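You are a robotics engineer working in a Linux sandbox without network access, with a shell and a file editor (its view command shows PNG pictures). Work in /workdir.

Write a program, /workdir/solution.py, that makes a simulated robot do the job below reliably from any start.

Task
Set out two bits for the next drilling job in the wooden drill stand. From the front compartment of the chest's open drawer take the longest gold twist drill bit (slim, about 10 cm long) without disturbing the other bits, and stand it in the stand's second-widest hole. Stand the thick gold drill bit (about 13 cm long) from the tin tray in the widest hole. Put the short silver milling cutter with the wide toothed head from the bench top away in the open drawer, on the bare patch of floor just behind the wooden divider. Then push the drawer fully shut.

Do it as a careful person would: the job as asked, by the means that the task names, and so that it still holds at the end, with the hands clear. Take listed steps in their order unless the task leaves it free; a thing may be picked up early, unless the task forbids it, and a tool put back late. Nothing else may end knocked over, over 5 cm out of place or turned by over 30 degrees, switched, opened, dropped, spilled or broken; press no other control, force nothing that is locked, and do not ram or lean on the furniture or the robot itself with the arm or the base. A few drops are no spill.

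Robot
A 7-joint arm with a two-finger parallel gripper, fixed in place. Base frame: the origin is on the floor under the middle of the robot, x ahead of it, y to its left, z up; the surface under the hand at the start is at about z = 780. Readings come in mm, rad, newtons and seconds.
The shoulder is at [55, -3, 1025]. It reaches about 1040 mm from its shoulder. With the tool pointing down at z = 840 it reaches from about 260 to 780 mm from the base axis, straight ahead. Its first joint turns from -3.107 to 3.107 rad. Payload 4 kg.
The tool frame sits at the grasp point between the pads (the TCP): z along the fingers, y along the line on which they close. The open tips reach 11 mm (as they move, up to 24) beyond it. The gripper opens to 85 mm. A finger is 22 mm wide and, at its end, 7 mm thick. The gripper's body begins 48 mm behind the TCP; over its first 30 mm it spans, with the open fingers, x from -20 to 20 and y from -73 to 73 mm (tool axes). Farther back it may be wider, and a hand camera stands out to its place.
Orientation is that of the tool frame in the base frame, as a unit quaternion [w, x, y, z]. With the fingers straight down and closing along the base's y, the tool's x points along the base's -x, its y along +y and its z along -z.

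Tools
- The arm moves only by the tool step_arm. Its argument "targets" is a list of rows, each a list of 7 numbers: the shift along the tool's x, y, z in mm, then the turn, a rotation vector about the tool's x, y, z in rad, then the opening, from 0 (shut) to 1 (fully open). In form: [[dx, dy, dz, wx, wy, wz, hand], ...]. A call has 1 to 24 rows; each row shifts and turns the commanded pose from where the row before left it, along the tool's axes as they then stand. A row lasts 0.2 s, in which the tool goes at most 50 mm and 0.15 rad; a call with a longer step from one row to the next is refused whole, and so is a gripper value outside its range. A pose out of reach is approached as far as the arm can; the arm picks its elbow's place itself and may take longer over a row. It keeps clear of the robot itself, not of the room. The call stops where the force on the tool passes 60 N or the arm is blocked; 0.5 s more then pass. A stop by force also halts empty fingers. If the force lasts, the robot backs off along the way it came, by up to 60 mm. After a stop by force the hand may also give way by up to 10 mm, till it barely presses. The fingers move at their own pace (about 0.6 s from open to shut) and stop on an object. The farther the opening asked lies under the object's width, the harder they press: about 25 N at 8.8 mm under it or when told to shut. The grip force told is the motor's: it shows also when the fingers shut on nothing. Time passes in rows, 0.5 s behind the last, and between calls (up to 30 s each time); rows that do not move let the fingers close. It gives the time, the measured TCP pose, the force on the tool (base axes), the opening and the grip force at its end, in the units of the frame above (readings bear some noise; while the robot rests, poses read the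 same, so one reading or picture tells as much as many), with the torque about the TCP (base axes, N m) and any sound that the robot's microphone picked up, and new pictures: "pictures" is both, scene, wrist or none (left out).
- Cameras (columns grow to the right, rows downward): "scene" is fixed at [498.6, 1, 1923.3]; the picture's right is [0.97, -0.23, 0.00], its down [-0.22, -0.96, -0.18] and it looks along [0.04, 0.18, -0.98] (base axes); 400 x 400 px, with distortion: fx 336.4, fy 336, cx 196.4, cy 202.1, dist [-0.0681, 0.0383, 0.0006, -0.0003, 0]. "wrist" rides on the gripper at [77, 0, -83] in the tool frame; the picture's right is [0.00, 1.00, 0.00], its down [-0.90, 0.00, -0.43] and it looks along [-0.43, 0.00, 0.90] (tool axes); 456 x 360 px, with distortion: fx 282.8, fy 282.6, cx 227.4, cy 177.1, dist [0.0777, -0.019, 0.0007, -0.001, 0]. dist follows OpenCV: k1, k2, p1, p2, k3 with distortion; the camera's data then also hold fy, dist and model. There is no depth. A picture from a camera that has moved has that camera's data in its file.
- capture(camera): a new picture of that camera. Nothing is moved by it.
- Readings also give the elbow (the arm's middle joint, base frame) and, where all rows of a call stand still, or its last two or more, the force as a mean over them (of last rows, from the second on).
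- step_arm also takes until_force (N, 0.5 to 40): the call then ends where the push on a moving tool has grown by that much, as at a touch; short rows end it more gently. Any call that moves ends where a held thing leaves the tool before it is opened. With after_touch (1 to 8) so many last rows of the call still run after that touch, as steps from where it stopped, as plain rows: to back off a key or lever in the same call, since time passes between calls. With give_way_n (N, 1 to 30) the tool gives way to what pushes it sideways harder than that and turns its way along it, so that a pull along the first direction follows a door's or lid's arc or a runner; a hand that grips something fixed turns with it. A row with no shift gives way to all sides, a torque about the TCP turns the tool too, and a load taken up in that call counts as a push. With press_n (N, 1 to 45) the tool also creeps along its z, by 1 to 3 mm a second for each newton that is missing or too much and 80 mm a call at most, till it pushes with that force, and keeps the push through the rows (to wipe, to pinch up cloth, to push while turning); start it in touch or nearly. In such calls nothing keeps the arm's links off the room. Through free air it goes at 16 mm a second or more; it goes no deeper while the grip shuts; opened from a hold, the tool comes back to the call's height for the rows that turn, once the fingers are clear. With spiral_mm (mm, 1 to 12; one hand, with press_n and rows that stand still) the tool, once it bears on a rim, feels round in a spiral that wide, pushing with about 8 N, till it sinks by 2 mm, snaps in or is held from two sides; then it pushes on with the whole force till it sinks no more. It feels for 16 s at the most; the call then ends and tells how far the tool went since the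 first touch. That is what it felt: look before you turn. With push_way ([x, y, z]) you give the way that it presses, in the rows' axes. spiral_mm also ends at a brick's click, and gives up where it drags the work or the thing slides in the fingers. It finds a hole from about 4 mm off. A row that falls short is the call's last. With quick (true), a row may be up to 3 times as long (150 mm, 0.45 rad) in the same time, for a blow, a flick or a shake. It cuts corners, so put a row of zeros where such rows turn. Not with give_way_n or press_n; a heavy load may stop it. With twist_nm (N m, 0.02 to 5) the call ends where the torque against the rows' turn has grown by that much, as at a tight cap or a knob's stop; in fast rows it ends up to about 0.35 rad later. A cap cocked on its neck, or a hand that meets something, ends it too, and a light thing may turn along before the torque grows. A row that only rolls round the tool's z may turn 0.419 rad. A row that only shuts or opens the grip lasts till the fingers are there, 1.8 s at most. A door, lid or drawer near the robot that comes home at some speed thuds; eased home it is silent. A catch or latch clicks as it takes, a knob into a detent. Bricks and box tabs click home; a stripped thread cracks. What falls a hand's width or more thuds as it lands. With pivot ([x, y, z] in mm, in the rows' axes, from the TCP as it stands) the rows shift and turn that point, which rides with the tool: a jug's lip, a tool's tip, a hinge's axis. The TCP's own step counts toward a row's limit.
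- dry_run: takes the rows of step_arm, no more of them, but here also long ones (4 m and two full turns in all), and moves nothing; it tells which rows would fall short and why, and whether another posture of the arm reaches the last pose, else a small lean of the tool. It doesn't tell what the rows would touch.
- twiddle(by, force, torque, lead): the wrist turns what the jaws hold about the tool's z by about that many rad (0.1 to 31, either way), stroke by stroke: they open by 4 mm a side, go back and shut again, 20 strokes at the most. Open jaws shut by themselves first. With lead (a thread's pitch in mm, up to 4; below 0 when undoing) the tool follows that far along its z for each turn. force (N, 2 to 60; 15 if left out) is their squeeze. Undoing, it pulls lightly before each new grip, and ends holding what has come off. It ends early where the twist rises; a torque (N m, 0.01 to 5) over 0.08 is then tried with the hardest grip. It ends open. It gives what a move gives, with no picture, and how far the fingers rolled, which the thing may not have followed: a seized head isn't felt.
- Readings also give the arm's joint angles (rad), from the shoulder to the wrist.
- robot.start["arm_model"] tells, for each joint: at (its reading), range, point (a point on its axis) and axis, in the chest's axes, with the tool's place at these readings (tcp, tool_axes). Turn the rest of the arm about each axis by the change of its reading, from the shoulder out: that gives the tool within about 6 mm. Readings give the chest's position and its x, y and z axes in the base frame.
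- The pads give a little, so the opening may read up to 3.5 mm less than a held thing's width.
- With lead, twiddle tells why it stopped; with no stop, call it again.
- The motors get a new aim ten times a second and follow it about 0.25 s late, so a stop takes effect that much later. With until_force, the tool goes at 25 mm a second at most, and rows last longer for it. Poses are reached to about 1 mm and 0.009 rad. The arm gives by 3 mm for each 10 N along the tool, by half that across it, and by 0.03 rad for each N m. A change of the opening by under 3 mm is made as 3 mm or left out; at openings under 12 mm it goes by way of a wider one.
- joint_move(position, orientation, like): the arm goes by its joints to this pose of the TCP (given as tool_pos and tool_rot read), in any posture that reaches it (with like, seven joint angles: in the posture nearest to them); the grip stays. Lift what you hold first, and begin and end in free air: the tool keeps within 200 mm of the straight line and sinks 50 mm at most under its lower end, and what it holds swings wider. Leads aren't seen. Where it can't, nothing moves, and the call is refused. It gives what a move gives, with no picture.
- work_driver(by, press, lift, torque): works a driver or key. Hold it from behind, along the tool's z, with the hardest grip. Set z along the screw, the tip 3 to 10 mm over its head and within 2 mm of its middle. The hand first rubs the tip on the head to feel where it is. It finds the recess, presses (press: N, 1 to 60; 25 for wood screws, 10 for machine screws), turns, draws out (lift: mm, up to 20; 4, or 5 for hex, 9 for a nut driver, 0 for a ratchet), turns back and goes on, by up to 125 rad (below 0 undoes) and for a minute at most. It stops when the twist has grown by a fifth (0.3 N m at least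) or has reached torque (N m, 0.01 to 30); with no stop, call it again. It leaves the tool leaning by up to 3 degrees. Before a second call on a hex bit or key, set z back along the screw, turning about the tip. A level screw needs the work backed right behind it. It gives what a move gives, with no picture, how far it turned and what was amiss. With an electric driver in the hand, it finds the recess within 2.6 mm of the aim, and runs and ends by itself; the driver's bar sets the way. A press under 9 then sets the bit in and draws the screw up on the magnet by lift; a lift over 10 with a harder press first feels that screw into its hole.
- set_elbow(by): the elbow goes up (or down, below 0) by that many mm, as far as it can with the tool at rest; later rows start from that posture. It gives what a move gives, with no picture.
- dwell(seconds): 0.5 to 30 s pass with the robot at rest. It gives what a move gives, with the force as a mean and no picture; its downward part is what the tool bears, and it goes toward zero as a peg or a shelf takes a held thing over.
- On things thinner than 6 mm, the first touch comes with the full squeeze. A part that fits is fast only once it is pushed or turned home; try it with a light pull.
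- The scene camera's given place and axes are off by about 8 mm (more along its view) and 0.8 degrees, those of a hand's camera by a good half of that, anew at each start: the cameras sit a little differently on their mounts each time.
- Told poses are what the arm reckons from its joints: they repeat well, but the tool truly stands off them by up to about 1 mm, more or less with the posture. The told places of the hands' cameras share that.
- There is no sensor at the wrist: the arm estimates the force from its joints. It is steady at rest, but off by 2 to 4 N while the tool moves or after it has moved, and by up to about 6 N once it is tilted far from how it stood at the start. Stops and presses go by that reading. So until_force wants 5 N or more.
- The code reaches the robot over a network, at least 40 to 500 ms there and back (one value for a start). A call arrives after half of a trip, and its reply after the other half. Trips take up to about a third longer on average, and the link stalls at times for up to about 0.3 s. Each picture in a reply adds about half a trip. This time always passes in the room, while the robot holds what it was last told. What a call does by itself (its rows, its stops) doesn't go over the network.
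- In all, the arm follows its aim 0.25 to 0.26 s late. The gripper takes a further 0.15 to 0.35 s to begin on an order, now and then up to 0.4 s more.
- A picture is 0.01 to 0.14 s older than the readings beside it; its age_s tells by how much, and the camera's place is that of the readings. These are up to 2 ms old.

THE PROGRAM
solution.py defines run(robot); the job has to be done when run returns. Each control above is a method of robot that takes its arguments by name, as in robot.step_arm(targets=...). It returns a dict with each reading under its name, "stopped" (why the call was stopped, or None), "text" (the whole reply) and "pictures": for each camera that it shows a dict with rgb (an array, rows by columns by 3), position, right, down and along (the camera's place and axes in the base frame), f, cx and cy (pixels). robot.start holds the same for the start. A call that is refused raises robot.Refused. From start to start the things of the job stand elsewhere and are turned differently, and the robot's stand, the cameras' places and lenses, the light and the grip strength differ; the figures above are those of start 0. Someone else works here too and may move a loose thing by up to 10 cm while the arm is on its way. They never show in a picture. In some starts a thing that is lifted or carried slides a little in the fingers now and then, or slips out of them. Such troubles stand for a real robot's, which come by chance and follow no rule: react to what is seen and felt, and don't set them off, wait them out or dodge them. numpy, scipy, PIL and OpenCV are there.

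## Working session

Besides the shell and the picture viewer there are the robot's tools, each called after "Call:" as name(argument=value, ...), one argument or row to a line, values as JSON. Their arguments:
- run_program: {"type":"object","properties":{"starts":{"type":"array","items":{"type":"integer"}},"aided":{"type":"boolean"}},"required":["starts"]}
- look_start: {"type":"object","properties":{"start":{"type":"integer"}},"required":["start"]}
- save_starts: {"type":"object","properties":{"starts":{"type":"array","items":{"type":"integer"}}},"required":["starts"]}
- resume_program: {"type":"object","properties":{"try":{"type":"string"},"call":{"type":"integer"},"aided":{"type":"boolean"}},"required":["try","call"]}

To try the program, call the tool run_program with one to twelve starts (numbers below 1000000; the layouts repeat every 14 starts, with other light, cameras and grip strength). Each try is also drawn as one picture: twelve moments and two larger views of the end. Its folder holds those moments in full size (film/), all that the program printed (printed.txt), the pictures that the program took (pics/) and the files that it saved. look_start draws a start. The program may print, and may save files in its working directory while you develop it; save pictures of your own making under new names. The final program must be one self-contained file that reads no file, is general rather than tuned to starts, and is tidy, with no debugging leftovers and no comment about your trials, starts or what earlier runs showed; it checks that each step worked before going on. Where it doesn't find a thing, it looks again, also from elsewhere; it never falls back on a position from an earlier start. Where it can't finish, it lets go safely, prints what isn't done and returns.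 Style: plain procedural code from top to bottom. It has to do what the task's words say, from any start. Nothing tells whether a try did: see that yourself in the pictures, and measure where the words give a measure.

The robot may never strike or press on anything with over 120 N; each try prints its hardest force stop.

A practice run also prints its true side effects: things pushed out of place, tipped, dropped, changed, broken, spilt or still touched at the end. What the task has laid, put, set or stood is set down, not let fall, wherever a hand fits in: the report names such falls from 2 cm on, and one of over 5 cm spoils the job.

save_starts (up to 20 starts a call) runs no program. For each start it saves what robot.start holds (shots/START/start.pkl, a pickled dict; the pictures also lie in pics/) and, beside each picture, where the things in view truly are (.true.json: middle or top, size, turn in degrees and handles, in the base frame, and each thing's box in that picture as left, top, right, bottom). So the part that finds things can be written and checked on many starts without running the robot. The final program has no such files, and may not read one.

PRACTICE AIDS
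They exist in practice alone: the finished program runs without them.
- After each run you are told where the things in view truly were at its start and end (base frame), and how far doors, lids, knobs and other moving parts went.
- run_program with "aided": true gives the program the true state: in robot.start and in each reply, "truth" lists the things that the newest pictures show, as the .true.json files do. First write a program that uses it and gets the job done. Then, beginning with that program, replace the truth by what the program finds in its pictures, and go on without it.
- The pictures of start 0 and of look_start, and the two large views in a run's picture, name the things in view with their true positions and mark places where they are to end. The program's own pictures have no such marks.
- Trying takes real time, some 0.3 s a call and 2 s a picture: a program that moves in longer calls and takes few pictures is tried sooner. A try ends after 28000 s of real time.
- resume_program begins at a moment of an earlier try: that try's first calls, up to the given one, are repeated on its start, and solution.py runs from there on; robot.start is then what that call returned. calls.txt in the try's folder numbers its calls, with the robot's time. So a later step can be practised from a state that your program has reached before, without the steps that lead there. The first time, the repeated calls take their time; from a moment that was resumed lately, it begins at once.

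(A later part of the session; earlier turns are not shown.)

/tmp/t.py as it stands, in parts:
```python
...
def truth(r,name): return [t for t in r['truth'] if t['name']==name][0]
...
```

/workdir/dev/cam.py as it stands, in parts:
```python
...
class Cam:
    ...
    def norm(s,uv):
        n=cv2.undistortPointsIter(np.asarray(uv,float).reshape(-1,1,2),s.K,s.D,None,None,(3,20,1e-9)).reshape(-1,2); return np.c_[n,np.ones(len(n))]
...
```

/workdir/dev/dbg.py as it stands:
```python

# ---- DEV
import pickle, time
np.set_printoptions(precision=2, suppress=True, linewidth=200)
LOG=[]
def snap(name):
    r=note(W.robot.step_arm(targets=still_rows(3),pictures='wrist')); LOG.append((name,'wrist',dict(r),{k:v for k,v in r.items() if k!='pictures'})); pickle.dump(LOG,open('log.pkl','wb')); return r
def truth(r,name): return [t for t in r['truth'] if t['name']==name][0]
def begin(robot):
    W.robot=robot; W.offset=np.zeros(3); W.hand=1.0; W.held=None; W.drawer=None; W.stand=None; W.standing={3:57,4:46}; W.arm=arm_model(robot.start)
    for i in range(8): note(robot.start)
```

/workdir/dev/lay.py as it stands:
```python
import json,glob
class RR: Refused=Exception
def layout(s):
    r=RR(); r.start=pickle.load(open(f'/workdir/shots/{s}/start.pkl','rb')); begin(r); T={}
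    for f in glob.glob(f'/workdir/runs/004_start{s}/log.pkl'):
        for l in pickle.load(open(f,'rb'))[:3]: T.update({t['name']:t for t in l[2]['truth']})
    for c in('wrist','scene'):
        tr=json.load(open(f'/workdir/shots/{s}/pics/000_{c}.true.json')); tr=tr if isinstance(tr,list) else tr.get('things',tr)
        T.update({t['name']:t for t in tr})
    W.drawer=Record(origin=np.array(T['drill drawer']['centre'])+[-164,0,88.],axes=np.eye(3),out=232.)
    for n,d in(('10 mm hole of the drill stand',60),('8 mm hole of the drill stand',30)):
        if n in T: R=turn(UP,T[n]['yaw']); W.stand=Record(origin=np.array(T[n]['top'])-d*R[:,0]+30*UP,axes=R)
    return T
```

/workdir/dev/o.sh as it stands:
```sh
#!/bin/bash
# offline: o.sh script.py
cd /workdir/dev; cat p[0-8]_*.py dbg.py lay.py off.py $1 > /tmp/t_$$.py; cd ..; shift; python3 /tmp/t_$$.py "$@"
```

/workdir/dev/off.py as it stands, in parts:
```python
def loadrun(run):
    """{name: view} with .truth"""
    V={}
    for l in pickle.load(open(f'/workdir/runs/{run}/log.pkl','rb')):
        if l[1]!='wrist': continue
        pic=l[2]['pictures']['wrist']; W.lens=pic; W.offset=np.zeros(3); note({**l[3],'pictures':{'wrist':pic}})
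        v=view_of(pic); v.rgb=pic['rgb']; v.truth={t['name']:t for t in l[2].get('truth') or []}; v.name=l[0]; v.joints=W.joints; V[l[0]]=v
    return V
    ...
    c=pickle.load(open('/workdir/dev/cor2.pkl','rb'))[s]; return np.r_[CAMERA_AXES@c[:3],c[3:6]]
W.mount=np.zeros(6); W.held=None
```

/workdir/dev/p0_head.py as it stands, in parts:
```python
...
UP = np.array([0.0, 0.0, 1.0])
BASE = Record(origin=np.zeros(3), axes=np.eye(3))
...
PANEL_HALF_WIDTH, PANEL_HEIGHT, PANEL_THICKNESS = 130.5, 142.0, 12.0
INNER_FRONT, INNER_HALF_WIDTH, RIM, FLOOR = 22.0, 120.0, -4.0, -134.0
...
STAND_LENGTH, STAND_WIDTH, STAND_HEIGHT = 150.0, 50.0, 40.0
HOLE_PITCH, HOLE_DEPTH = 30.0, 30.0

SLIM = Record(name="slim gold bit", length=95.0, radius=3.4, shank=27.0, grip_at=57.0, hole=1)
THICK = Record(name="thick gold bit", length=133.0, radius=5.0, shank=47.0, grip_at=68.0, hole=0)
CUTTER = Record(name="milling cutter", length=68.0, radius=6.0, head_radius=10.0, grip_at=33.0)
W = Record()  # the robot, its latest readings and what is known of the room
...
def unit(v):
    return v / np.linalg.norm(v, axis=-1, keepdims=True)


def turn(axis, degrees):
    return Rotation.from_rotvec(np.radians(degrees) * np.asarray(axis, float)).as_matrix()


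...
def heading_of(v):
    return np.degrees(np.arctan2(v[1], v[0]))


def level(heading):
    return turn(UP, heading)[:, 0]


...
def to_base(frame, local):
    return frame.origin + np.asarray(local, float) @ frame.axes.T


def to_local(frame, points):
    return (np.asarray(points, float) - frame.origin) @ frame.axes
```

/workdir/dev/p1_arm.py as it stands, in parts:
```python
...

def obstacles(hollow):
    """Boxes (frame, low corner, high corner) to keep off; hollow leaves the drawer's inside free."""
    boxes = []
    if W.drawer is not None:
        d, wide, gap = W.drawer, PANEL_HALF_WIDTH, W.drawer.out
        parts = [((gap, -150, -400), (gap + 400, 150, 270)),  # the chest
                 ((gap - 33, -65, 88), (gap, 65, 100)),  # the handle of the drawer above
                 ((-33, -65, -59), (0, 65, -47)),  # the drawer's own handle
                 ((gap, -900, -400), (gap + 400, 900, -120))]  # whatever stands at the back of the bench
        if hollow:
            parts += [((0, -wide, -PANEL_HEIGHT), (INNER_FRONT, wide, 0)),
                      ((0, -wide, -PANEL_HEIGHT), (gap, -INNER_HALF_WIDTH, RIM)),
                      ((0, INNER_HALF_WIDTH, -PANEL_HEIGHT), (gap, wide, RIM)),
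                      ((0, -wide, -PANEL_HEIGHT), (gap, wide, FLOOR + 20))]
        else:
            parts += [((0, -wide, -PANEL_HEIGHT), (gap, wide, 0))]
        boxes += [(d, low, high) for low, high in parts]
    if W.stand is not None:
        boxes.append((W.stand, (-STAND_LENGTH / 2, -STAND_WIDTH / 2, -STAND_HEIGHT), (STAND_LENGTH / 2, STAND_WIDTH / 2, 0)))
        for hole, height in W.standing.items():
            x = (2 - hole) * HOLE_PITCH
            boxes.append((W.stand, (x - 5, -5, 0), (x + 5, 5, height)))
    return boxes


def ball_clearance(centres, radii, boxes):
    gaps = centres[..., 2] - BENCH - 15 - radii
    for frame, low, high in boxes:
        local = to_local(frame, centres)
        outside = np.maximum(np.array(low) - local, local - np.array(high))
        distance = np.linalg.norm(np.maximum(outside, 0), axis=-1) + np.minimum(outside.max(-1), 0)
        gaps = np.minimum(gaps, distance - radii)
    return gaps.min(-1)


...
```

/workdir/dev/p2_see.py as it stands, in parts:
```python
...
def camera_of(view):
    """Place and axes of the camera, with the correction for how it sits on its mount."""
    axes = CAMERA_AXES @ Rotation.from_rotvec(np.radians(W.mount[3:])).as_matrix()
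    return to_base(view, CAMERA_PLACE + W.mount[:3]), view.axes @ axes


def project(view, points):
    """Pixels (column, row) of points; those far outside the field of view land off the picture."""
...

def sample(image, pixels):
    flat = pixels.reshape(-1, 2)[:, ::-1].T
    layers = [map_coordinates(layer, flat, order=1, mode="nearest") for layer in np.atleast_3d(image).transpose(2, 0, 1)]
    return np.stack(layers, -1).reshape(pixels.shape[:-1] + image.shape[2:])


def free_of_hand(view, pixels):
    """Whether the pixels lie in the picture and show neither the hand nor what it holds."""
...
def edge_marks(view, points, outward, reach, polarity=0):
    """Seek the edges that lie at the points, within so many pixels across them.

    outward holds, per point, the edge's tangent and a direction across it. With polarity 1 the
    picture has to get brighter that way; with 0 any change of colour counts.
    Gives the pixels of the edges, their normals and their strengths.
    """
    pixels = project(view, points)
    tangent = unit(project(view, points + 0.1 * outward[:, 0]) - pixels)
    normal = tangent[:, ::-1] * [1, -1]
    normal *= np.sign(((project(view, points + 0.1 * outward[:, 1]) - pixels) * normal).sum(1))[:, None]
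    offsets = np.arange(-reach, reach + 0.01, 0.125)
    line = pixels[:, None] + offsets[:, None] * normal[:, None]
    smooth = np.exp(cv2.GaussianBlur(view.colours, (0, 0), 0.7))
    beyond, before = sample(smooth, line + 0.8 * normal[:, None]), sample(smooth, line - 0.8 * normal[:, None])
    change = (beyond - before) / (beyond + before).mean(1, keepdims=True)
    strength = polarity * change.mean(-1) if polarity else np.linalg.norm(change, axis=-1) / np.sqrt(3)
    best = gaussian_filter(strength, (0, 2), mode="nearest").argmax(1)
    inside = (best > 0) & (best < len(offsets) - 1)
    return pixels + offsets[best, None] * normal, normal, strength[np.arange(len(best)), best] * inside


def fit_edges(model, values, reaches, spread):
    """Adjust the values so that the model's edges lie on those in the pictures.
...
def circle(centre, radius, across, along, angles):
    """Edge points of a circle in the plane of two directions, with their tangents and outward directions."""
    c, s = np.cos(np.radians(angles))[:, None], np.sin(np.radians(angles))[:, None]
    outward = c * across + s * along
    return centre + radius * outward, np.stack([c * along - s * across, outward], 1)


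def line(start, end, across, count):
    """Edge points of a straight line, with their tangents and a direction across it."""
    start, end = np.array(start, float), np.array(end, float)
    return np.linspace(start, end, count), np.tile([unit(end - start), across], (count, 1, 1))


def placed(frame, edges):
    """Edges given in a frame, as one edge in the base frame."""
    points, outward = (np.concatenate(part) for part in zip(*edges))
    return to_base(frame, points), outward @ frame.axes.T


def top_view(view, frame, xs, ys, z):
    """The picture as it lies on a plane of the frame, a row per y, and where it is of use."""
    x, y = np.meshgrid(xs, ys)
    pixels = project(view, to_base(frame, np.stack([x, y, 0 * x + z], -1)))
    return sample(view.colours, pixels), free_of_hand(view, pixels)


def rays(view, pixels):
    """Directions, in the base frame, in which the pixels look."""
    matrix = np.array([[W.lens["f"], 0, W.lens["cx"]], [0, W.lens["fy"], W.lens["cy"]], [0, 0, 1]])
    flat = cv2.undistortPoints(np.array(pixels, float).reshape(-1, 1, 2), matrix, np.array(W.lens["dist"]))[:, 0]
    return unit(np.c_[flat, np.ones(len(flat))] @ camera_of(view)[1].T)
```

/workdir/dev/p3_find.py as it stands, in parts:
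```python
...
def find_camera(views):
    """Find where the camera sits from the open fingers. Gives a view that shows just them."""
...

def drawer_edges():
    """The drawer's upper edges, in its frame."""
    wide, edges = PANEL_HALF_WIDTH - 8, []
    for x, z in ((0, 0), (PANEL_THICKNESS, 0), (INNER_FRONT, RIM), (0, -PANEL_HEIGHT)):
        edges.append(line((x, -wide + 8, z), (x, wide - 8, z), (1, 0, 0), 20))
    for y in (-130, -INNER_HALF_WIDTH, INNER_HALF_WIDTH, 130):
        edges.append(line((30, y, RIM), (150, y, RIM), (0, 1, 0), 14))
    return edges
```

View /workdir/dev/tmp.png

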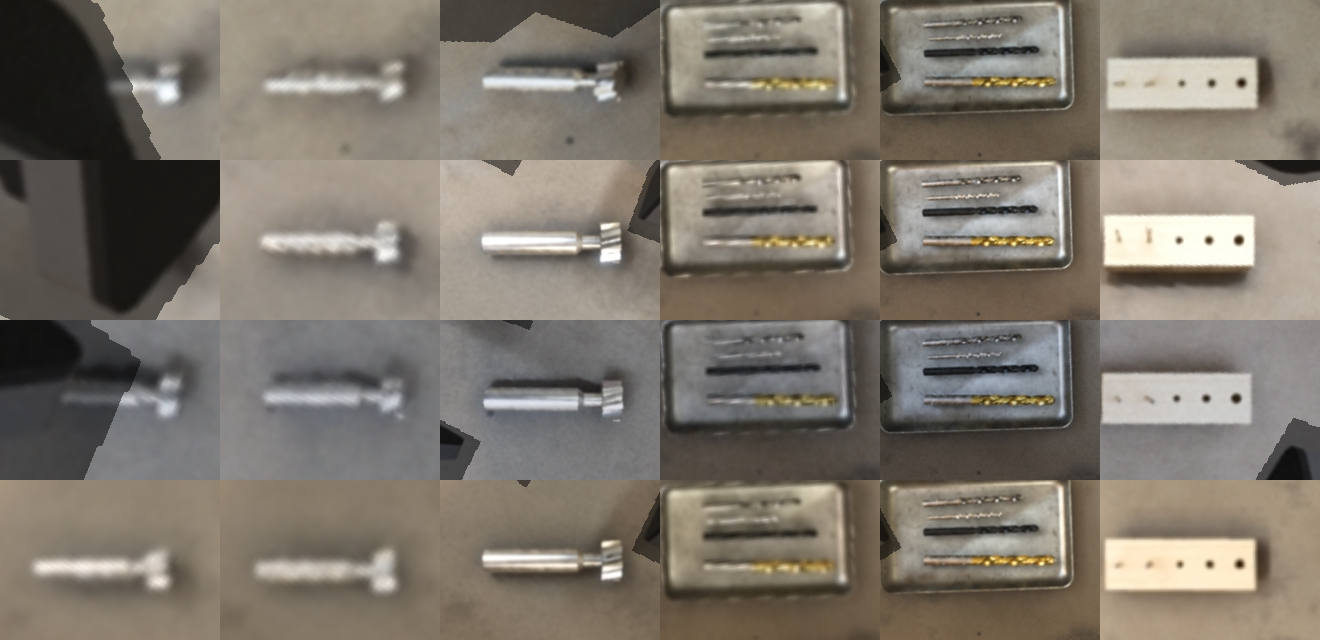

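```bash
cd /workdir
python3 - <<'E'
s=open('/workdir/dev/p2_see.py').read()
a=s.index('def rays(view'); 
rays=s[a:]; s=s[:a].rstrip()+'\n'
s=s.replace('def sample(image',rays.rstrip()+'\n\n\ndef sample(image')
s+='''

def brightness(colours):
    return colours.mean(-1)


def warmth(colours):
    return colours[..., 0] - colours[..., 2]


def goldness(colours):
    """High for gold, but not for orange wood, red paint or green plastic."""
    return np.minimum(warmth(colours), 4 * colours[..., 1] - 2 * colours[..., 0] - 2 * colours[..., 2]).clip(-0.2, 0.9)


def search(view, feature, pattern, centre, span, step, headings=range(0, 360, 3)):
    """Seek a pattern in the level plane through the centre, up to span from it.

    pattern(mean) rates a place by the means of the feature in boxes (x from, x to, y from, y to)
    round it. Gives the best place as a frame, with its score.
    """
    border, half = int(90 / step), int(span / step)
    grid = np.arange(-half - border, half + border + 1) * step
    colours, usable = top_view(view, Record(origin=centre, axes=BASE.axes), grid, grid, 0.0)
    best = Record(score=-np.inf)
    if usable.sum() < 20:
        return best
    image = feature(colours)
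    image = np.where(usable, image - np.median(image[usable]), 0).astype(np.float32)
    for heading in headings:
        rotation = cv2.getRotationMatrix2D((half + border,) * 2, float(heading), 1.0)
        sums = cv2.integral(cv2.warpAffine(image, rotation, image.shape), sdepth=cv2.CV_32F)

        def mean(*box):
            left, right, low, high = (border + int(np.floor(side / step + 1.0)) for side in box)
            corner = lambda row, column: sums[row:row + 2 * half + 1, column:column + 2 * half + 1]
            total = corner(high, right) - corner(low, right) - corner(high, left) + corner(low, left)
            return total / max((right - left) * (high - low), 1)

        _, score, _, place = cv2.minMaxLoc(pattern(mean))
        if score > best.score:
            axes = turn(UP, heading)
            best = Record(score=score, origin=centre + axes[:, :2] @ (np.array(place) - half) * step, axes=axes)
    return best


def weakest(*cues):
    """Rates by the weakest of the cues, and a little by the others."""
    return 0.7 * np.minimum.reduce(cues) + 0.3 * sum(cues) / len(cues)
'''
open('/workdir/dev/p2_see.py','w').write(s)
E
cat >> dev/p3_find.py <<'E'


def stand_pattern(mean):
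    """A pale block with its widest holes at the front end."""
    top = [mean(x, x + 46, y, y + 13) for x in (-70, -23, 24) for y in (-21, 8)]
    wood = np.minimum.reduce(top)
    around = [mean(-70, 70, 29, 50), mean(-70, 70, -50, -29), mean(79, 89, -22, 22), mean(-89, -79, -22, 22)]
    holes = [mean(x - r, x + r, -r, r) for x, r in ((60, 3.5), (30, 3), (0, 2.5))]
    return weakest(wood, 2 * wood - around[0] - around[1], 2 * wood - around[2] - around[3], wood - sum(holes) / 3) \
        + 0.1 * (wood - holes[0]) - 0.1 * sum(around) / 4


def bit_pattern(mean, kind):
    """Gold flutes of the bit's length and width, and a shank that is not gold."""
    r, first, last = kind.radius, kind.shank - kind.length / 2, kind.length / 2
    beside = lambda a, b: (mean(a, b, r + 1, r + 4) + mean(a, b, -r - 4, -r - 1)) / 2
    marks = np.linspace(first, last - 5, 5)
    ridges = [mean(a, b, -r, r) - beside(a, b) for a, b in zip(marks, marks[1:])]
    flanks = [mean(first, last - 5, *band) - beside(first, last - 5) for band in ((0.55 * r, r), (-r, -0.55 * r))]
    step = mean(first, first + 10, -r, r) - mean(first - 12, first, -r, r)
    return weakest(*ridges, 1.4 * flanks[0], 1.4 * flanks[1], step) + 0.2 * step


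def cutter_pattern(mean):
    """A shiny shank, a thin neck and a wide head."""
    shank = [2 * mean(a, b, -5, 5) - mean(a, b, 7, 12) - mean(a, b, -12, -7) for a, b in ((-33, -11), (-11, 11))]
    ears = [mean(25, 33, *side) - (mean(14, 22, *side) + mean(36, 42, *side)) / 2 for side in ((4, 10), (-10, -4))]
    ends = [mean(-33, -25, -5, 5) - mean(-43, -35, -5, 5), 2 * mean(25, 33, -9, 9) - mean(25, 33, 12, 18) - mean(25, 33, -18, -12)]
    return weakest(shank[0] / 2, shank[1] / 2, *ears, ends[0], ends[1] / 2)
E
sed -i 's/shank=47.0, grip_at=68.0/shank=50.0, grip_at=62.0/' dev/p0_head.py
cat > dev/t0.py <<'E'
def rep(tag,v,feat,pat,c,span,step,truec,yaw):
    t=time.time(); b=search(v,feat,pat,np.array(c,float),span,step); dt=time.time()-t
    # best false: blank the true thing
    v2=Record(**vars(v)); v2.colours=v.colours.copy(); F=Record(origin=np.array(truec,float),axes=turn(UP,yaw)); L,Wd={'stand':(85,35),'cut':(40,16),'thick':(70,8),'slim':(45,5)}[tag]
    P=project(v,to_base(F,[(-L,-Wd,0),(L,-Wd,0),(L,Wd,0),(-L,Wd,0)])).astype(np.int32); cv2.fillConvexPoly(v2.colours,P,np.median(v.colours.reshape(-1,3),0).tolist())
    f=search(v2,feat,pat,np.array(c,float),span,step)
    print(tag,v.name,'%.2f'%b.score,to_local(F,b.origin)[:2].round(1),'%.0f'%((heading_of(b.axes[:,0])-yaw+180)%360-180),'| false %.2f'%f.score,(f.origin[:2]-o).round(),'%.1fs'%dt)
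for s in(0,5,9,11):
    V=loadrun(f'004_start{s}'); find_camera([V['sv%d'%i] for i in range(3)]); T={}
    for v in V.values():
        for k,t in v.truth.items(): T.setdefault(k,t)
    print('start',s); o=np.array(T['drill drawer']['centre'][:2])-[639,200]
    t=T['10 mm hole of the drill stand']; c=np.array(t['top'])+30*UP-60*level(t['yaw'])
    for n in('sv1','sv2'): rep('stand',V[n],brightness,stand_pattern,[450,V[n].origin[1],820],350,2.5,c,t['yaw'])
    t=T['T-slot mill']
    for n in('sv0','sv1'): rep('cut',V[n],brightness,cutter_pattern,[450,V[n].origin[1],788],300,2,t['centre'],t['yaw'])
    rep('cut',V['cu'],brightness,cutter_pattern,t['centre'],110,1,t['centre'],t['yaw'])
    t=T['used 10 mm twist drill bit']
    rep('thick',V['sv0'],goldness,lambda m:bit_pattern(m,THICK),[450,-80,789],300,2,t['centre'],t['yaw'])
    rep('thick',V['tr0'],goldness,lambda m:bit_pattern(m,THICK),t['centre'],110,1,t['centre'],t['yaw'])
    t=T['6.8 mm twist drill bit']
    for n in('dr0','dr2'): rep('slim',V[n],goldness,lambda m:bit_pattern(m,SLIM),np.r_[o+[570,200],1015],110,1,t['centre'],t['yaw'])
E
dev/o.sh t0.py
```

```text
start 0
stand sv1 0.57 [324.3 282.3] -13 | false 0.57 [742. 191.] 0.2s
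stand sv2 0.66 [1.  3.6] -1 | false 0.47 [745.  78.] 0.2s
cut sv0 0.22 [397.7  45.3] -44 | false 0.22 [ 602. -155.] 0.3s
cut sv1 0.36 [ 79.8 363.5] 10 | false 0.36 [681. 288.] 0.3s
cut cu 0.30 [-1.  1.] -2 | false 0.12 [283. 201.] 0.2s
thick sv0 0.33 [45.2  1.5] 177 | false 0.20 [190. 154.] 0.3s
thick tr0 0.70 [-1.  1.] -0 | false 0.11 [ 613. -158.] 0.2s
slim dr0 0.65 [-0.8  1. ] 0 | false 0.33 [593. 225.] 0.2s
slim dr2 0.67 [-1.8  1. ] 0 | false 0.48 [586. 311.] 0.2s
start 5
stand sv1 0.56 [-389.4  159.5] 103 | false 0.57 [740. 214.] 0.2s
stand sv2 0.63 [-1.5 -0.7] 1 | false 0.44 [742.  94.] 0.2s
cut sv0 0.23 [163.9 347.2] 16 | false 0.23 [ 600. -152.] 0.3s
cut sv1 0.30 [-251.4  231.1] -53 | false 0.30 [671. 273.] 0.3s
cut cu 0.35 [-0.  1.] 1 | false 0.05 [452. 248.] 0.2s
thick sv0 0.48 [-0.1  0.9] -0 | false 0.18 [188. 114.] 0.3s
thick tr0 0.77 [-2.  1.] -0 | false 0.10 [ 612. -155.] 0.2s
slim dr0 0.73 [-2.8  1. ] 0 | false 0.36 [589. 226.] 0.2s
slim dr2 0.73 [-2.8  0. ] 0 | false 0.40 [586. 312.] 0.2s
start 9
stand sv1 0.58 [-126.7 -400.1] -163 | false 0.58 [735. 211.] 0.2s
stand sv2 0.65 [-4.3 -1.9] 2 | false 0.44 [740.  95.] 0.2s
cut sv0 0.22 [-166.8 -122.1] 104 | false 0.23 [192.  93.] 0.3s
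cut sv1 0.31 [202.2 226.5] -145 | false 0.31 [668. 269.] 0.3s
cut cu 0.34 [ 1. -1.] -1 | false 0.06 [347.  78.] 0.2s
thick sv0 0.42 [47.  -1.2] 177 | false 0.15 [ 193. -342.] 0.3s
thick tr0 0.76 [-2.  0.] -0 | false 0.11 [ 612. -160.] 0.2s
slim dr0 0.74 [-2.8 -1. ] 0 | false 0.35 [590. 224.] 0.2s
slim dr2 0.71 [-1.8  0. ] 0 | false 0.59 [553. 310.] 0.2s
start 11
stand sv1 0.76 [0.6 5. ] 0 | false 0.23 [789. 464.] 0.2s
stand sv2 0.70 [0.1 5. ] 0 | false 0.26 [668. 695.] 0.2s
cut sv0 0.36 [-5.5  4.8] 1 | false 0.26 [ 600. -156.] 0.3s
cut sv1 0.38 [-2.8  5.8] 1 | false 0.37 [705. 262.] 0.3s
cut cu 0.51 [ 0. -1.] 1 | false 0.10 [534. 246.] 0.2s
thick sv0 0.38 [47.2  5.6] -180 | false 0.17 [664. 192.] 0.3s
thick tr0 0.72 [-1. -0.] -0 | false 0.08 [498. -26.] 0.2s
slim dr0 0.66 [-2.8  1. ] 0 | false 0.35 [589. 226.] 0.2s
slim dr2 0.66 [-3.8  0. ] 0 | false 0.37 [606. 228.] 0.2s
```

```bash
cd /workdir; python3 - <<'E'
s=open('/workdir/dev/p2_see.py').read()
a=s.index('def top_view'); b=s.index('def brightness')
s=s[:a]+'''def in_sight(view, points):
    """Whether the points show in the picture, hidden neither by the hand nor by the chest."""
    seen = free_of_hand(view, project(view, points))
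    for frame, low, high in chest_boxes(hollow=True):
        eye = to_local(frame, camera_of(view)[0])
        way = to_local(frame, points) - eye + 1e-9
        near, far = (np.array(low) - eye) / way, (np.array(high) - eye) / way
        enter, leave = np.minimum(near, far).max(-1), np.maximum(near, far).min(-1)
        seen &= (enter > leave) | (enter > 0.99) | (leave < 0)
    return seen


def top_view(view, frame, xs, ys, z):
    """The picture as it lies on a plane of the frame, a row per y, and where it is of use."""
    x, y = np.meshgrid(xs, ys)
    points = to_base(frame, np.stack([x, y, 0 * x + z], -1))
    return sample(view.colours, project(view, points)), in_sight(view, points)


'''+s[b:]
s=s.replace("headings=range(0, 360, 3)):","headings=range(0, 360, 3), size=90):").replace("int(90 / step), int","int(size / step) + 1, int")
s=s.replace("round it. Gives","that reach up to size from it. Gives")
open('/workdir/dev/p2_see.py','w').write(s)
s=open('/workdir/dev/p1_arm.py').read()
a=s.index('def obstacles'); b=s.index('def ball_clearance')
s=s[:a]+'''def chest_boxes(hollow):
    """The chest as boxes (frame, low corner, high corner); hollow leaves the drawer's inside free."""
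    if W.drawer is None:
        return []
    wide, gap = PANEL_HALF_WIDTH, W.drawer.out
    parts = [((gap, -150, 6), (gap + 400, 150, 270)), ((gap, -150, -400), (gap + 400, 150, -PANEL_HEIGHT)),
             ((gap - 33, -65, 88), (gap, 65, 100)),  # the handle of the drawer above
             ((-33, -65, -59), (0, 65, -47))]  # the drawer's own handle
    if hollow:
        parts += [((0, -wide, -PANEL_HEIGHT), (INNER_FRONT, wide, RIM)),
                  ((0, -wide, -PANEL_HEIGHT), (gap + 400, -INNER_HALF_WIDTH, RIM)),
                  ((0, INNER_HALF_WIDTH, -PANEL_HEIGHT), (gap + 400, wide, RIM)),
                  ((0, -wide, -PANEL_HEIGHT), (gap + 400, wide, FLOOR))]
    else:
        parts += [((0, -wide, -PANEL_HEIGHT), (gap + 400, wide, 0))]
    return [(W.drawer, low, high) for low, high in parts]


'''+s[b:]
open('/workdir/dev/p1_arm.py','w').write(s)
E
cat >> dev/p3_find.py <<'E'


def drawer_pattern(mean):
    """The bright upper edges of the front panel and of the side walls."""
    cues = []
    for s in (-1, 1):
        half, rim, outside = sorted((0, 115 * s)), sorted((121 * s, 129 * s)), sorted((132 * s, 140 * s))
        top = mean(1, 21, *half)
        cues += [top - mean(-9, -1, *half), top - mean(24, 34, *half), mean(5, 120, *rim) - mean(5, 120, *outside)]
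    return sum(np.minimum(cue, 0.4) for cue in cues) / len(cues)
E
cat > dev/t1.py <<'E'
for s in(0,5,9,11):
    V=loadrun(f'004_start{s}'); find_camera([V['sv%d'%i] for i in range(3)]); o=np.array(V['sv1'].truth['drill drawer']['centre'])+[-164,0,88.]; W.drawer=None
    for n in('sv0','sv1','sv2','dr0','dr1'):
        b=search(V[n],brightness,drawer_pattern,np.array([520,V[n].origin[1],1138.]),200,1.5,range(-15,16,1),145); print(s,n,'%.2f'%b.score,b.origin-o,heading_of(b.axes[:,0]).round())
E
sed -i 's/^W.mount=np.zeros(6); W.held=None/W.mount=np.zeros(6); W.held=None; W.drawer=None/' dev/off.py; dev/o.sh t1.py
```

```text
0 sv0 0.19 [ 123.   -439.04   -1.  ] 0.0
0 sv1 0.37 [-1.5  -2.54 -1.  ] 0.0
0 sv2 0.32 [ 0.6  69.11 -1.  ] -2.0
0 dr0 0.26 [ 0.   97.27 -1.  ] 0.0
0 dr1 0.26 [112.5   -4.51  -1.  ] 0.0
5 sv0 0.20 [ 123.   -454.95   -1.  ] 0.0
5 sv1 0.34 [-3.   -1.51 -1.  ] 0.0
5 sv2 0.28 [-1.5  -1.29 -1.  ] 0.0
5 dr0 0.24 [113.73   2.25  -1.  ] 2.0
5 dr1 0.23 [111.    -4.43  -1.  ] 0.0
9 sv0 0.21 [ 126.   -459.34   -1.  ] 0.0
9 sv1 0.34 [-3.   -3.49 -1.  ] 0.0
9 sv2 0.30 [-1.5   0.55 -1.  ] 0.0
9 dr0 0.26 [114.     1.91  -1.  ] 0.0
9 dr1 0.25 [112.5   -4.55  -1.  ] 0.0
11 sv0 0.27 [ -2.   -31.34  -1.  ] 0.0
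11 sv1 0.36 [-2.   -0.63 -1.  ] 0.0
11 sv2 0.25 [-2.   90.44 -1.  ] 0.0
11 dr0 0.26 [114.84   4.05  -1.  ] 1.0
11 dr1 0.26 [113.5   -2.01  -1.  ] 0.0
```

```bash
cd /workdir; python3 - <<'E'
s=open('/workdir/dev/p3_find.py').read()
s=s.replace("    return sum(np.minimum(cue, 0.4) for cue in cues) / len(cues)\n","    return weakest(*(np.minimum(cue, 0.4) for cue in cues))\n")
a=s.index('def drawer_edges'); b=s.index('def stand_pattern')
s=s[:a]+s[b:]
s+='''

def fit_frame(frame, edges, views, reaches):
    """Shift and turn a level frame till its edges lie on those in the views. Gives it, with the share that agrees."""
    def moved(values):
        return Record(origin=frame.origin + [values[0], values[1], 0], axes=turn(UP, values[2]) @ frame.axes)

    def model(values):
        points, outward = placed(moved(values), edges)
        return [(view, points[seen], outward[seen], 0) for view, seen in shown if seen.any()]

    shown = [(view, in_sight(view, placed(frame, edges)[0] + UP)) for view in views]
    if sum(seen.sum() for _, seen in shown) < 12:
        return frame, 0.0
    values, share = fit_edges(model, np.zeros(3), reaches, np.array([8, 8, 4]))
    return moved(values), share


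def drawer_edges():
    edges = [line((x, -112, z), (x, 112, z), (1, 0, 0), 20) for x, z in ((0, 0), (INNER_FRONT, RIM))]
    for y in (-PANEL_HALF_WIDTH, -INNER_HALF_WIDTH, INNER_HALF_WIDTH, PANEL_HALF_WIDTH):
        edges.append(line((30, y, RIM), (150, y, RIM), (0, 1, 0), 14))
    return edges


def stand_edges():
    """The outline of the stand's top and of its empty holes."""
    x, y = STAND_LENGTH / 2, STAND_WIDTH / 2
    edges = [line((8 - x, s * y, 0), (x - 8, s * y, 0), (0, s, 0), 12) for s in (-1, 1)]
    edges += [line((s * x, 6 - y, 0), (s * x, y - 6, 0), (s, 0, 0), 6) for s in (-1, 1)]
    for hole, radius in enumerate(HOLE_RADII):
        if hole not in W.standing:
            edges.append(circle(hole_place(hole), radius, BASE.axes[0], BASE.axes[1], np.arange(0, 360, 30)))
    return edges


def measure_out(views):
    """How far the drawer stands out: where the lower edge of the drawer above crosses it."""
    xs, ys, steps = np.arange(100, 300, 0.5), np.arange(-110, 111, 4.0), []
    for view in views:
        x, y = np.meshgrid(xs, ys)
        pixels = project(view, to_base(W.drawer, np.stack([x, y, 0 * x + 6], -1)))
        colours, usable = sample(view.colours, pixels), free_of_hand(view, pixels)
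        change = np.linalg.norm(colours[:, 8:] - colours[:, :-8], axis=-1)
        steps.append(np.where(usable[:, 8:] & usable[:, :-8], change, np.nan))
    return xs[4:-4], steps


def fit_bit(bit, views, free_height):
    """Lay the outline of a bit's gold part on the pictures. Gives its frame, its radius and the share that agrees."""
    kind = bit.kind
    stations = np.linspace(kind.shank + 3, kind.length - 9, 24) - kind.length / 2
    golden = [Record(**{**vars(view), "colours": -goldness(view.colours)[..., None]}) for view in views]

    def moved(values):
        axes = bit.axes @ turn(UP, values[3]) @ turn([0, 1, 0], values[4])
        return Record(kind=kind, origin=to_base(bit, values[:3]), axes=axes)

    def model(values):
        frame, edges = moved(values), []
        along = frame.axes[:, 0]
        for view in golden:
            side = unit(np.cross(along, camera_of(view)[0] - frame.origin))
            ends = frame.origin + stations[[0, -1], None] * along
            parts = [line(*(ends + s * values[5] * side), s * side, len(stations)) for s in (-1, 1)]
            collar = frame.origin + (kind.shank - kind.length / 2) * along + 0.9 * kind.radius * np.cross(side, along)
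            parts.append(line(collar - 0.4 * kind.radius * side, collar + 0.4 * kind.radius * side, -along, 5))
            edges.append((view, *placed(BASE, parts), 1))
        return edges

    spread = np.array([4, 4, 8, 5, 8, 1]) if free_height else np.array([4, 4, 0.01, 5, 0.01, 1])
    values, share = fit_edges(model, [0, 0, 0, 0, 0, kind.radius], (6, 4, 3), spread)
    return moved(values), values[5], share
'''
open('/workdir/dev/p3_find.py','w').write(s)
s=open('/workdir/dev/p0_head.py').read()
s=s.replace("HOLE_PITCH, HOLE_DEPTH = 30.0, 30.0","HOLE_PITCH, HOLE_DEPTH, HOLE_RADII = 30.0, 30.0, (5.2, 4.2, 3.45)")
s+='''

def hole_place(hole):
    """Where a hole, counted from the widest, lies in the stand's frame."""
    return np.array([(2 - hole) * HOLE_PITCH, 0.0, 0.0])
'''
open('/workdir/dev/p0_head.py','w').write(s)
E
cat > dev/t1.py <<'E'
import matplotlib; matplotlib.use('Agg')
E
python3 -c "import matplotlib" ; cat > dev/t1.py <<'E'
for s in(0,5,9,11):
    V=loadrun(f'004_start{s}'); find_camera([V['sv%d'%i] for i in range(3)]); o=np.array(V['sv1'].truth['drill drawer']['centre'])+[-164,0,88.]; W.drawer=None; W.standing={3:57,4:46}; T={}
    for v in V.values():
        for k,t in v.truth.items(): T.setdefault(k,t)
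    B=[search(V[n],brightness,drawer_pattern,np.array([520,V[n].origin[1],1139.]),200,1.5,range(-15,16,1),145) for n in('sv0','sv1','sv2')]; print(s,[round(b.score,2) for b in B])
    b=max(B,key=lambda b:b.score); d,sh=fit_frame(b,drawer_edges(),[V['sv%d'%i] for i in range(3)],(4,2)); print('  survey',d.origin-o,heading_of(d.axes[:,0]).round(1),sh)
    d,sh=fit_frame(d,drawer_edges(),[V['dr%d'%i] for i in range(2)],(6,3,2)); print('  near',d.origin-o,heading_of(d.axes[:,0]).round(1),sh)
    W.drawer=d; d.out=232; xs,st=measure_out([V['dr0'],V['dr1']]); 
    import warnings; warnings.simplefilter('ignore')
    p=np.nan_to_num(np.nanpercentile(np.concatenate(st),25,axis=0)); i=p.argmax(); print('  out',xs[i],p[i].round(2),p[abs(xs-xs[i])>6].max().round(2))
    t=T['10 mm hole of the drill stand']; c=np.array(t['top'])+30*UP-60*level(t['yaw'])
    b=search(V['sv2'],brightness,stand_pattern,np.array([450,380,820.]),350,2.5); f,sh=fit_frame(b,stand_edges(),[V['sv2']],(2,1.5)); print('  stand',f.origin-c,(heading_of(f.axes[:,0])-t['yaw']).round(1),sh,end=' ')
    f,sh=fit_frame(f,stand_edges(),[V['st']],(8,4,2)); print(f.origin-c,(heading_of(f.axes[:,0])-t['yaw']).round(1),sh)
    t=T['T-slot mill']; print('  cutter',[(round(b.score,2),(b.origin-t['centre'])[:2].round()) for b in(search(V[n],brightness,cutter_pattern,np.array([450,V[n].origin[1],788]),300,2) for n in('sv0','sv1','sv2'))])
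    t=T['6.8 mm twist drill bit']; b=search(V['dr2'],goldness,lambda m:bit_pattern(m,SLIM),to_base(d,[95,0,-126]),110,1); b.kind=SLIM
    for names in(('dr0','dr1'),('dr2','dr3')):
        f,r,sh=fit_bit(b,[V[n] for n in names],True); print('  slim',(f.origin-t['centre'])@turn(UP,-42),heading_of(f.axes[:,0]).round(1),np.degrees(f.axes[2,0]).round(1),r.round(2),sh)
    t=T['used 10 mm twist drill bit']; b=search(V['tr0'],goldness,lambda m:bit_pattern(m,THICK),np.array(t['centre'])-[0,0,3],110,1); b.kind=THICK
    f,r,sh=fit_bit(b,[V[n] for n in('tr0','tr1')],True); print('  thick',(f.origin-t['centre'])@turn(UP,-84),heading_of(f.axes[:,0]).round(1),np.degrees(f.axes[2,0]).round(1),r.round(2),sh)
E
dev/o.sh t1.py
```

```text
0 [0.09, 0.33, 0.22]
  survey [ 0.28 -0.32  0.  ] -0.1 0.8358974358974359
  near [ 0.04 -0.6   0.  ] -0.1 0.8415841584158416
  out 233.5 1.3 0.07
  stand [ 4.52 -0.34  0.  ] -0.3 1.0 [2.82 0.45 0.  ] -0.1 1.0
  cutter [(0.22, array([ 265., -300.])), (0.25, array([ 265., -300.])), (0.26, array([293., 408.]))]Traceback (most recent call last):
  File "<string>", line 1, in <module>
    import matplotlib
ModuleNotFoundError: No module named 'matplotlib'
Traceback (most recent call last):
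  File "/tmp/t_2500.py", line 729, in <module>
    f,r,sh=fit_bit(b,[V[n] for n in names],True); print('  slim',(f.origin-t['centre'])@turn(UP,-42),heading_of(f.axes[:,0]).round(1),np.degrees(f.axes[2,0]).round(1),r.round(2),sh)
           ~~~~~~~^^^^^^^^^^^^^^^^^^^^^^^^^^^^^^
  File "/tmp/t_2500.py", line 667, in fit_bit
    values, share = fit_edges(model, [0, 0, 0, 0, 0, kind.radius], (6, 4, 3), spread)
                    ~~~~~~~~~^^^^^^^^^^^^^^^^^^^^^^^^^^^^^^^^^^^^^^^^^^^^^^^^^^^^^^^^
  File "/tmp/t_2500.py", line 430, in fit_edges
    marks = [edge_marks(*edge[:3], reach, edge[3]) for edge in model(values)]
             ~~~~~~~~~~^^^^^^^^^^^^^^^^^^^^^^^^^^^
  File "/tmp/t_2500.py", line 417, in edge_marks
    best = gaussian_filter(strength, (0, 2), mode="nearest").argmax(1)
           ~~~~~~~~~~~~~~~^^^^^^^^^^^^^^^^^^^^^^^^^^^^^^^^^^
RuntimeError: sequence argument must have length equal to input rank
```

```bash
cd /workdir; sed -i 's/smooth = np.exp(cv2.GaussianBlur(view.colours, (0, 0), 0.7))/smooth = np.exp(gaussian_filter(view.colours, (0.7, 0.7, 0)))/' dev/p2_see.py; dev/o.sh t1.py
```

```text
0 [0.09, 0.33, 0.22]
  survey [ 0.28 -0.32  0.  ] -0.1 0.8358974358974359
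  near [ 0.04 -0.6   0.  ] -0.1 0.8415841584158416
  out 233.5 1.3 0.07
  stand [ 4.52 -0.34  0.  ] -0.3 1.0 [2.82 0.45 0.  ] -0.1 1.0
  cutter [(0.22, array([ 265., -300.])), (0.25, array([ 265., -300.])), (0.26, array([293., 408.]))]
  slim [-0.31  1.68 -2.83] -42.1 7.6 4.53 0.6792452830188679
  slim [-2.67  1.36 -2.98] -42.3 2.8 4.25 0.6509433962264151
  thick [1.09 1.49 6.76] -84.1 1.5 4.46 0.8113207547169812
5 [0.09, 0.27, 0.14]
  survey [-1.11 -0.11  0.  ] -0.0 0.8608247422680413
  near [-1.35 -0.48  0.  ] 0.0 0.845360824742268
  out 234.5 1.34 0.06
  stand [0.52 0.09 0.  ] -0.0 1.0 [ 0.19 -0.05  0.  ] -0.0 1.0
  cutter [(0.23, array([ 245., -295.])), (0.29, array([1., 0.])), (0.3, array([ 81., 290.]))]
  slim [-2.53  0.95 -3.82] -41.8 5.3 4.67 0.6415094339622641
  slim [-3.7   0.33 -2.15] -41.4 1.0 4.17 0.7735849056603774
  thick [-2.78  1.34 -4.54] -84.0 -4.1 4.72 0.8679245283018868
9 [0.09, 0.26, 0.22]
  survey [-1.34 -1.92  0.  ] 0.0 0.8592233009708737
  near [-1.31 -1.15  0.  ] -0.0 0.801980198019802
  out 233.0 1.42 0.08
  stand [ 0.11 -3.25  0.  ] 0.1 1.0 [ 0.58 -0.59  0.  ] 0.1 0.9411764705882353
  cutter [(0.22, array([ 207., -296.])), (0.27, array([ 207., -296.])), (0.32, array([ 2., -4.]))]
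  slim [-1.65 -0.44 -3.  ] -41.5 1.0 4.57 0.7075471698113207
  slim [-3.07 -0.43 -1.62] -41.4 2.4 4.16 0.7264150943396226
  thick [-3.18  0.59 -2.06] -83.5 -18.0 4.74 0.8490566037735849
11 [0.09, 0.29, 0.09]
  survey [-0.56 -0.08  0.  ] 0.0 0.656084656084656
  near [-2.26 -0.17  0.  ] -0.0 0.7475728155339806
  out 235.5 1.34 0.07
  stand [ 4.56 -0.02  0.  ] 0.0 1.0 [ 0.4  -0.45  0.  ] -0.0 1.0
  cutter [(0.36, array([7., 2.])), (0.38, array([ 6., -1.])), (0.31, array([ 4., -2.]))]
  slim [-2.9   1.15  1.03] -41.5 -0.7 4.49 0.7264150943396226
  slim [-3.86  0.65 -3.34] -41.5 1.1 4.27 0.6698113207547169
  thick [ 0.9  -0.39 12.53] -83.9 24.0 4.07 0.6698113207547169
```

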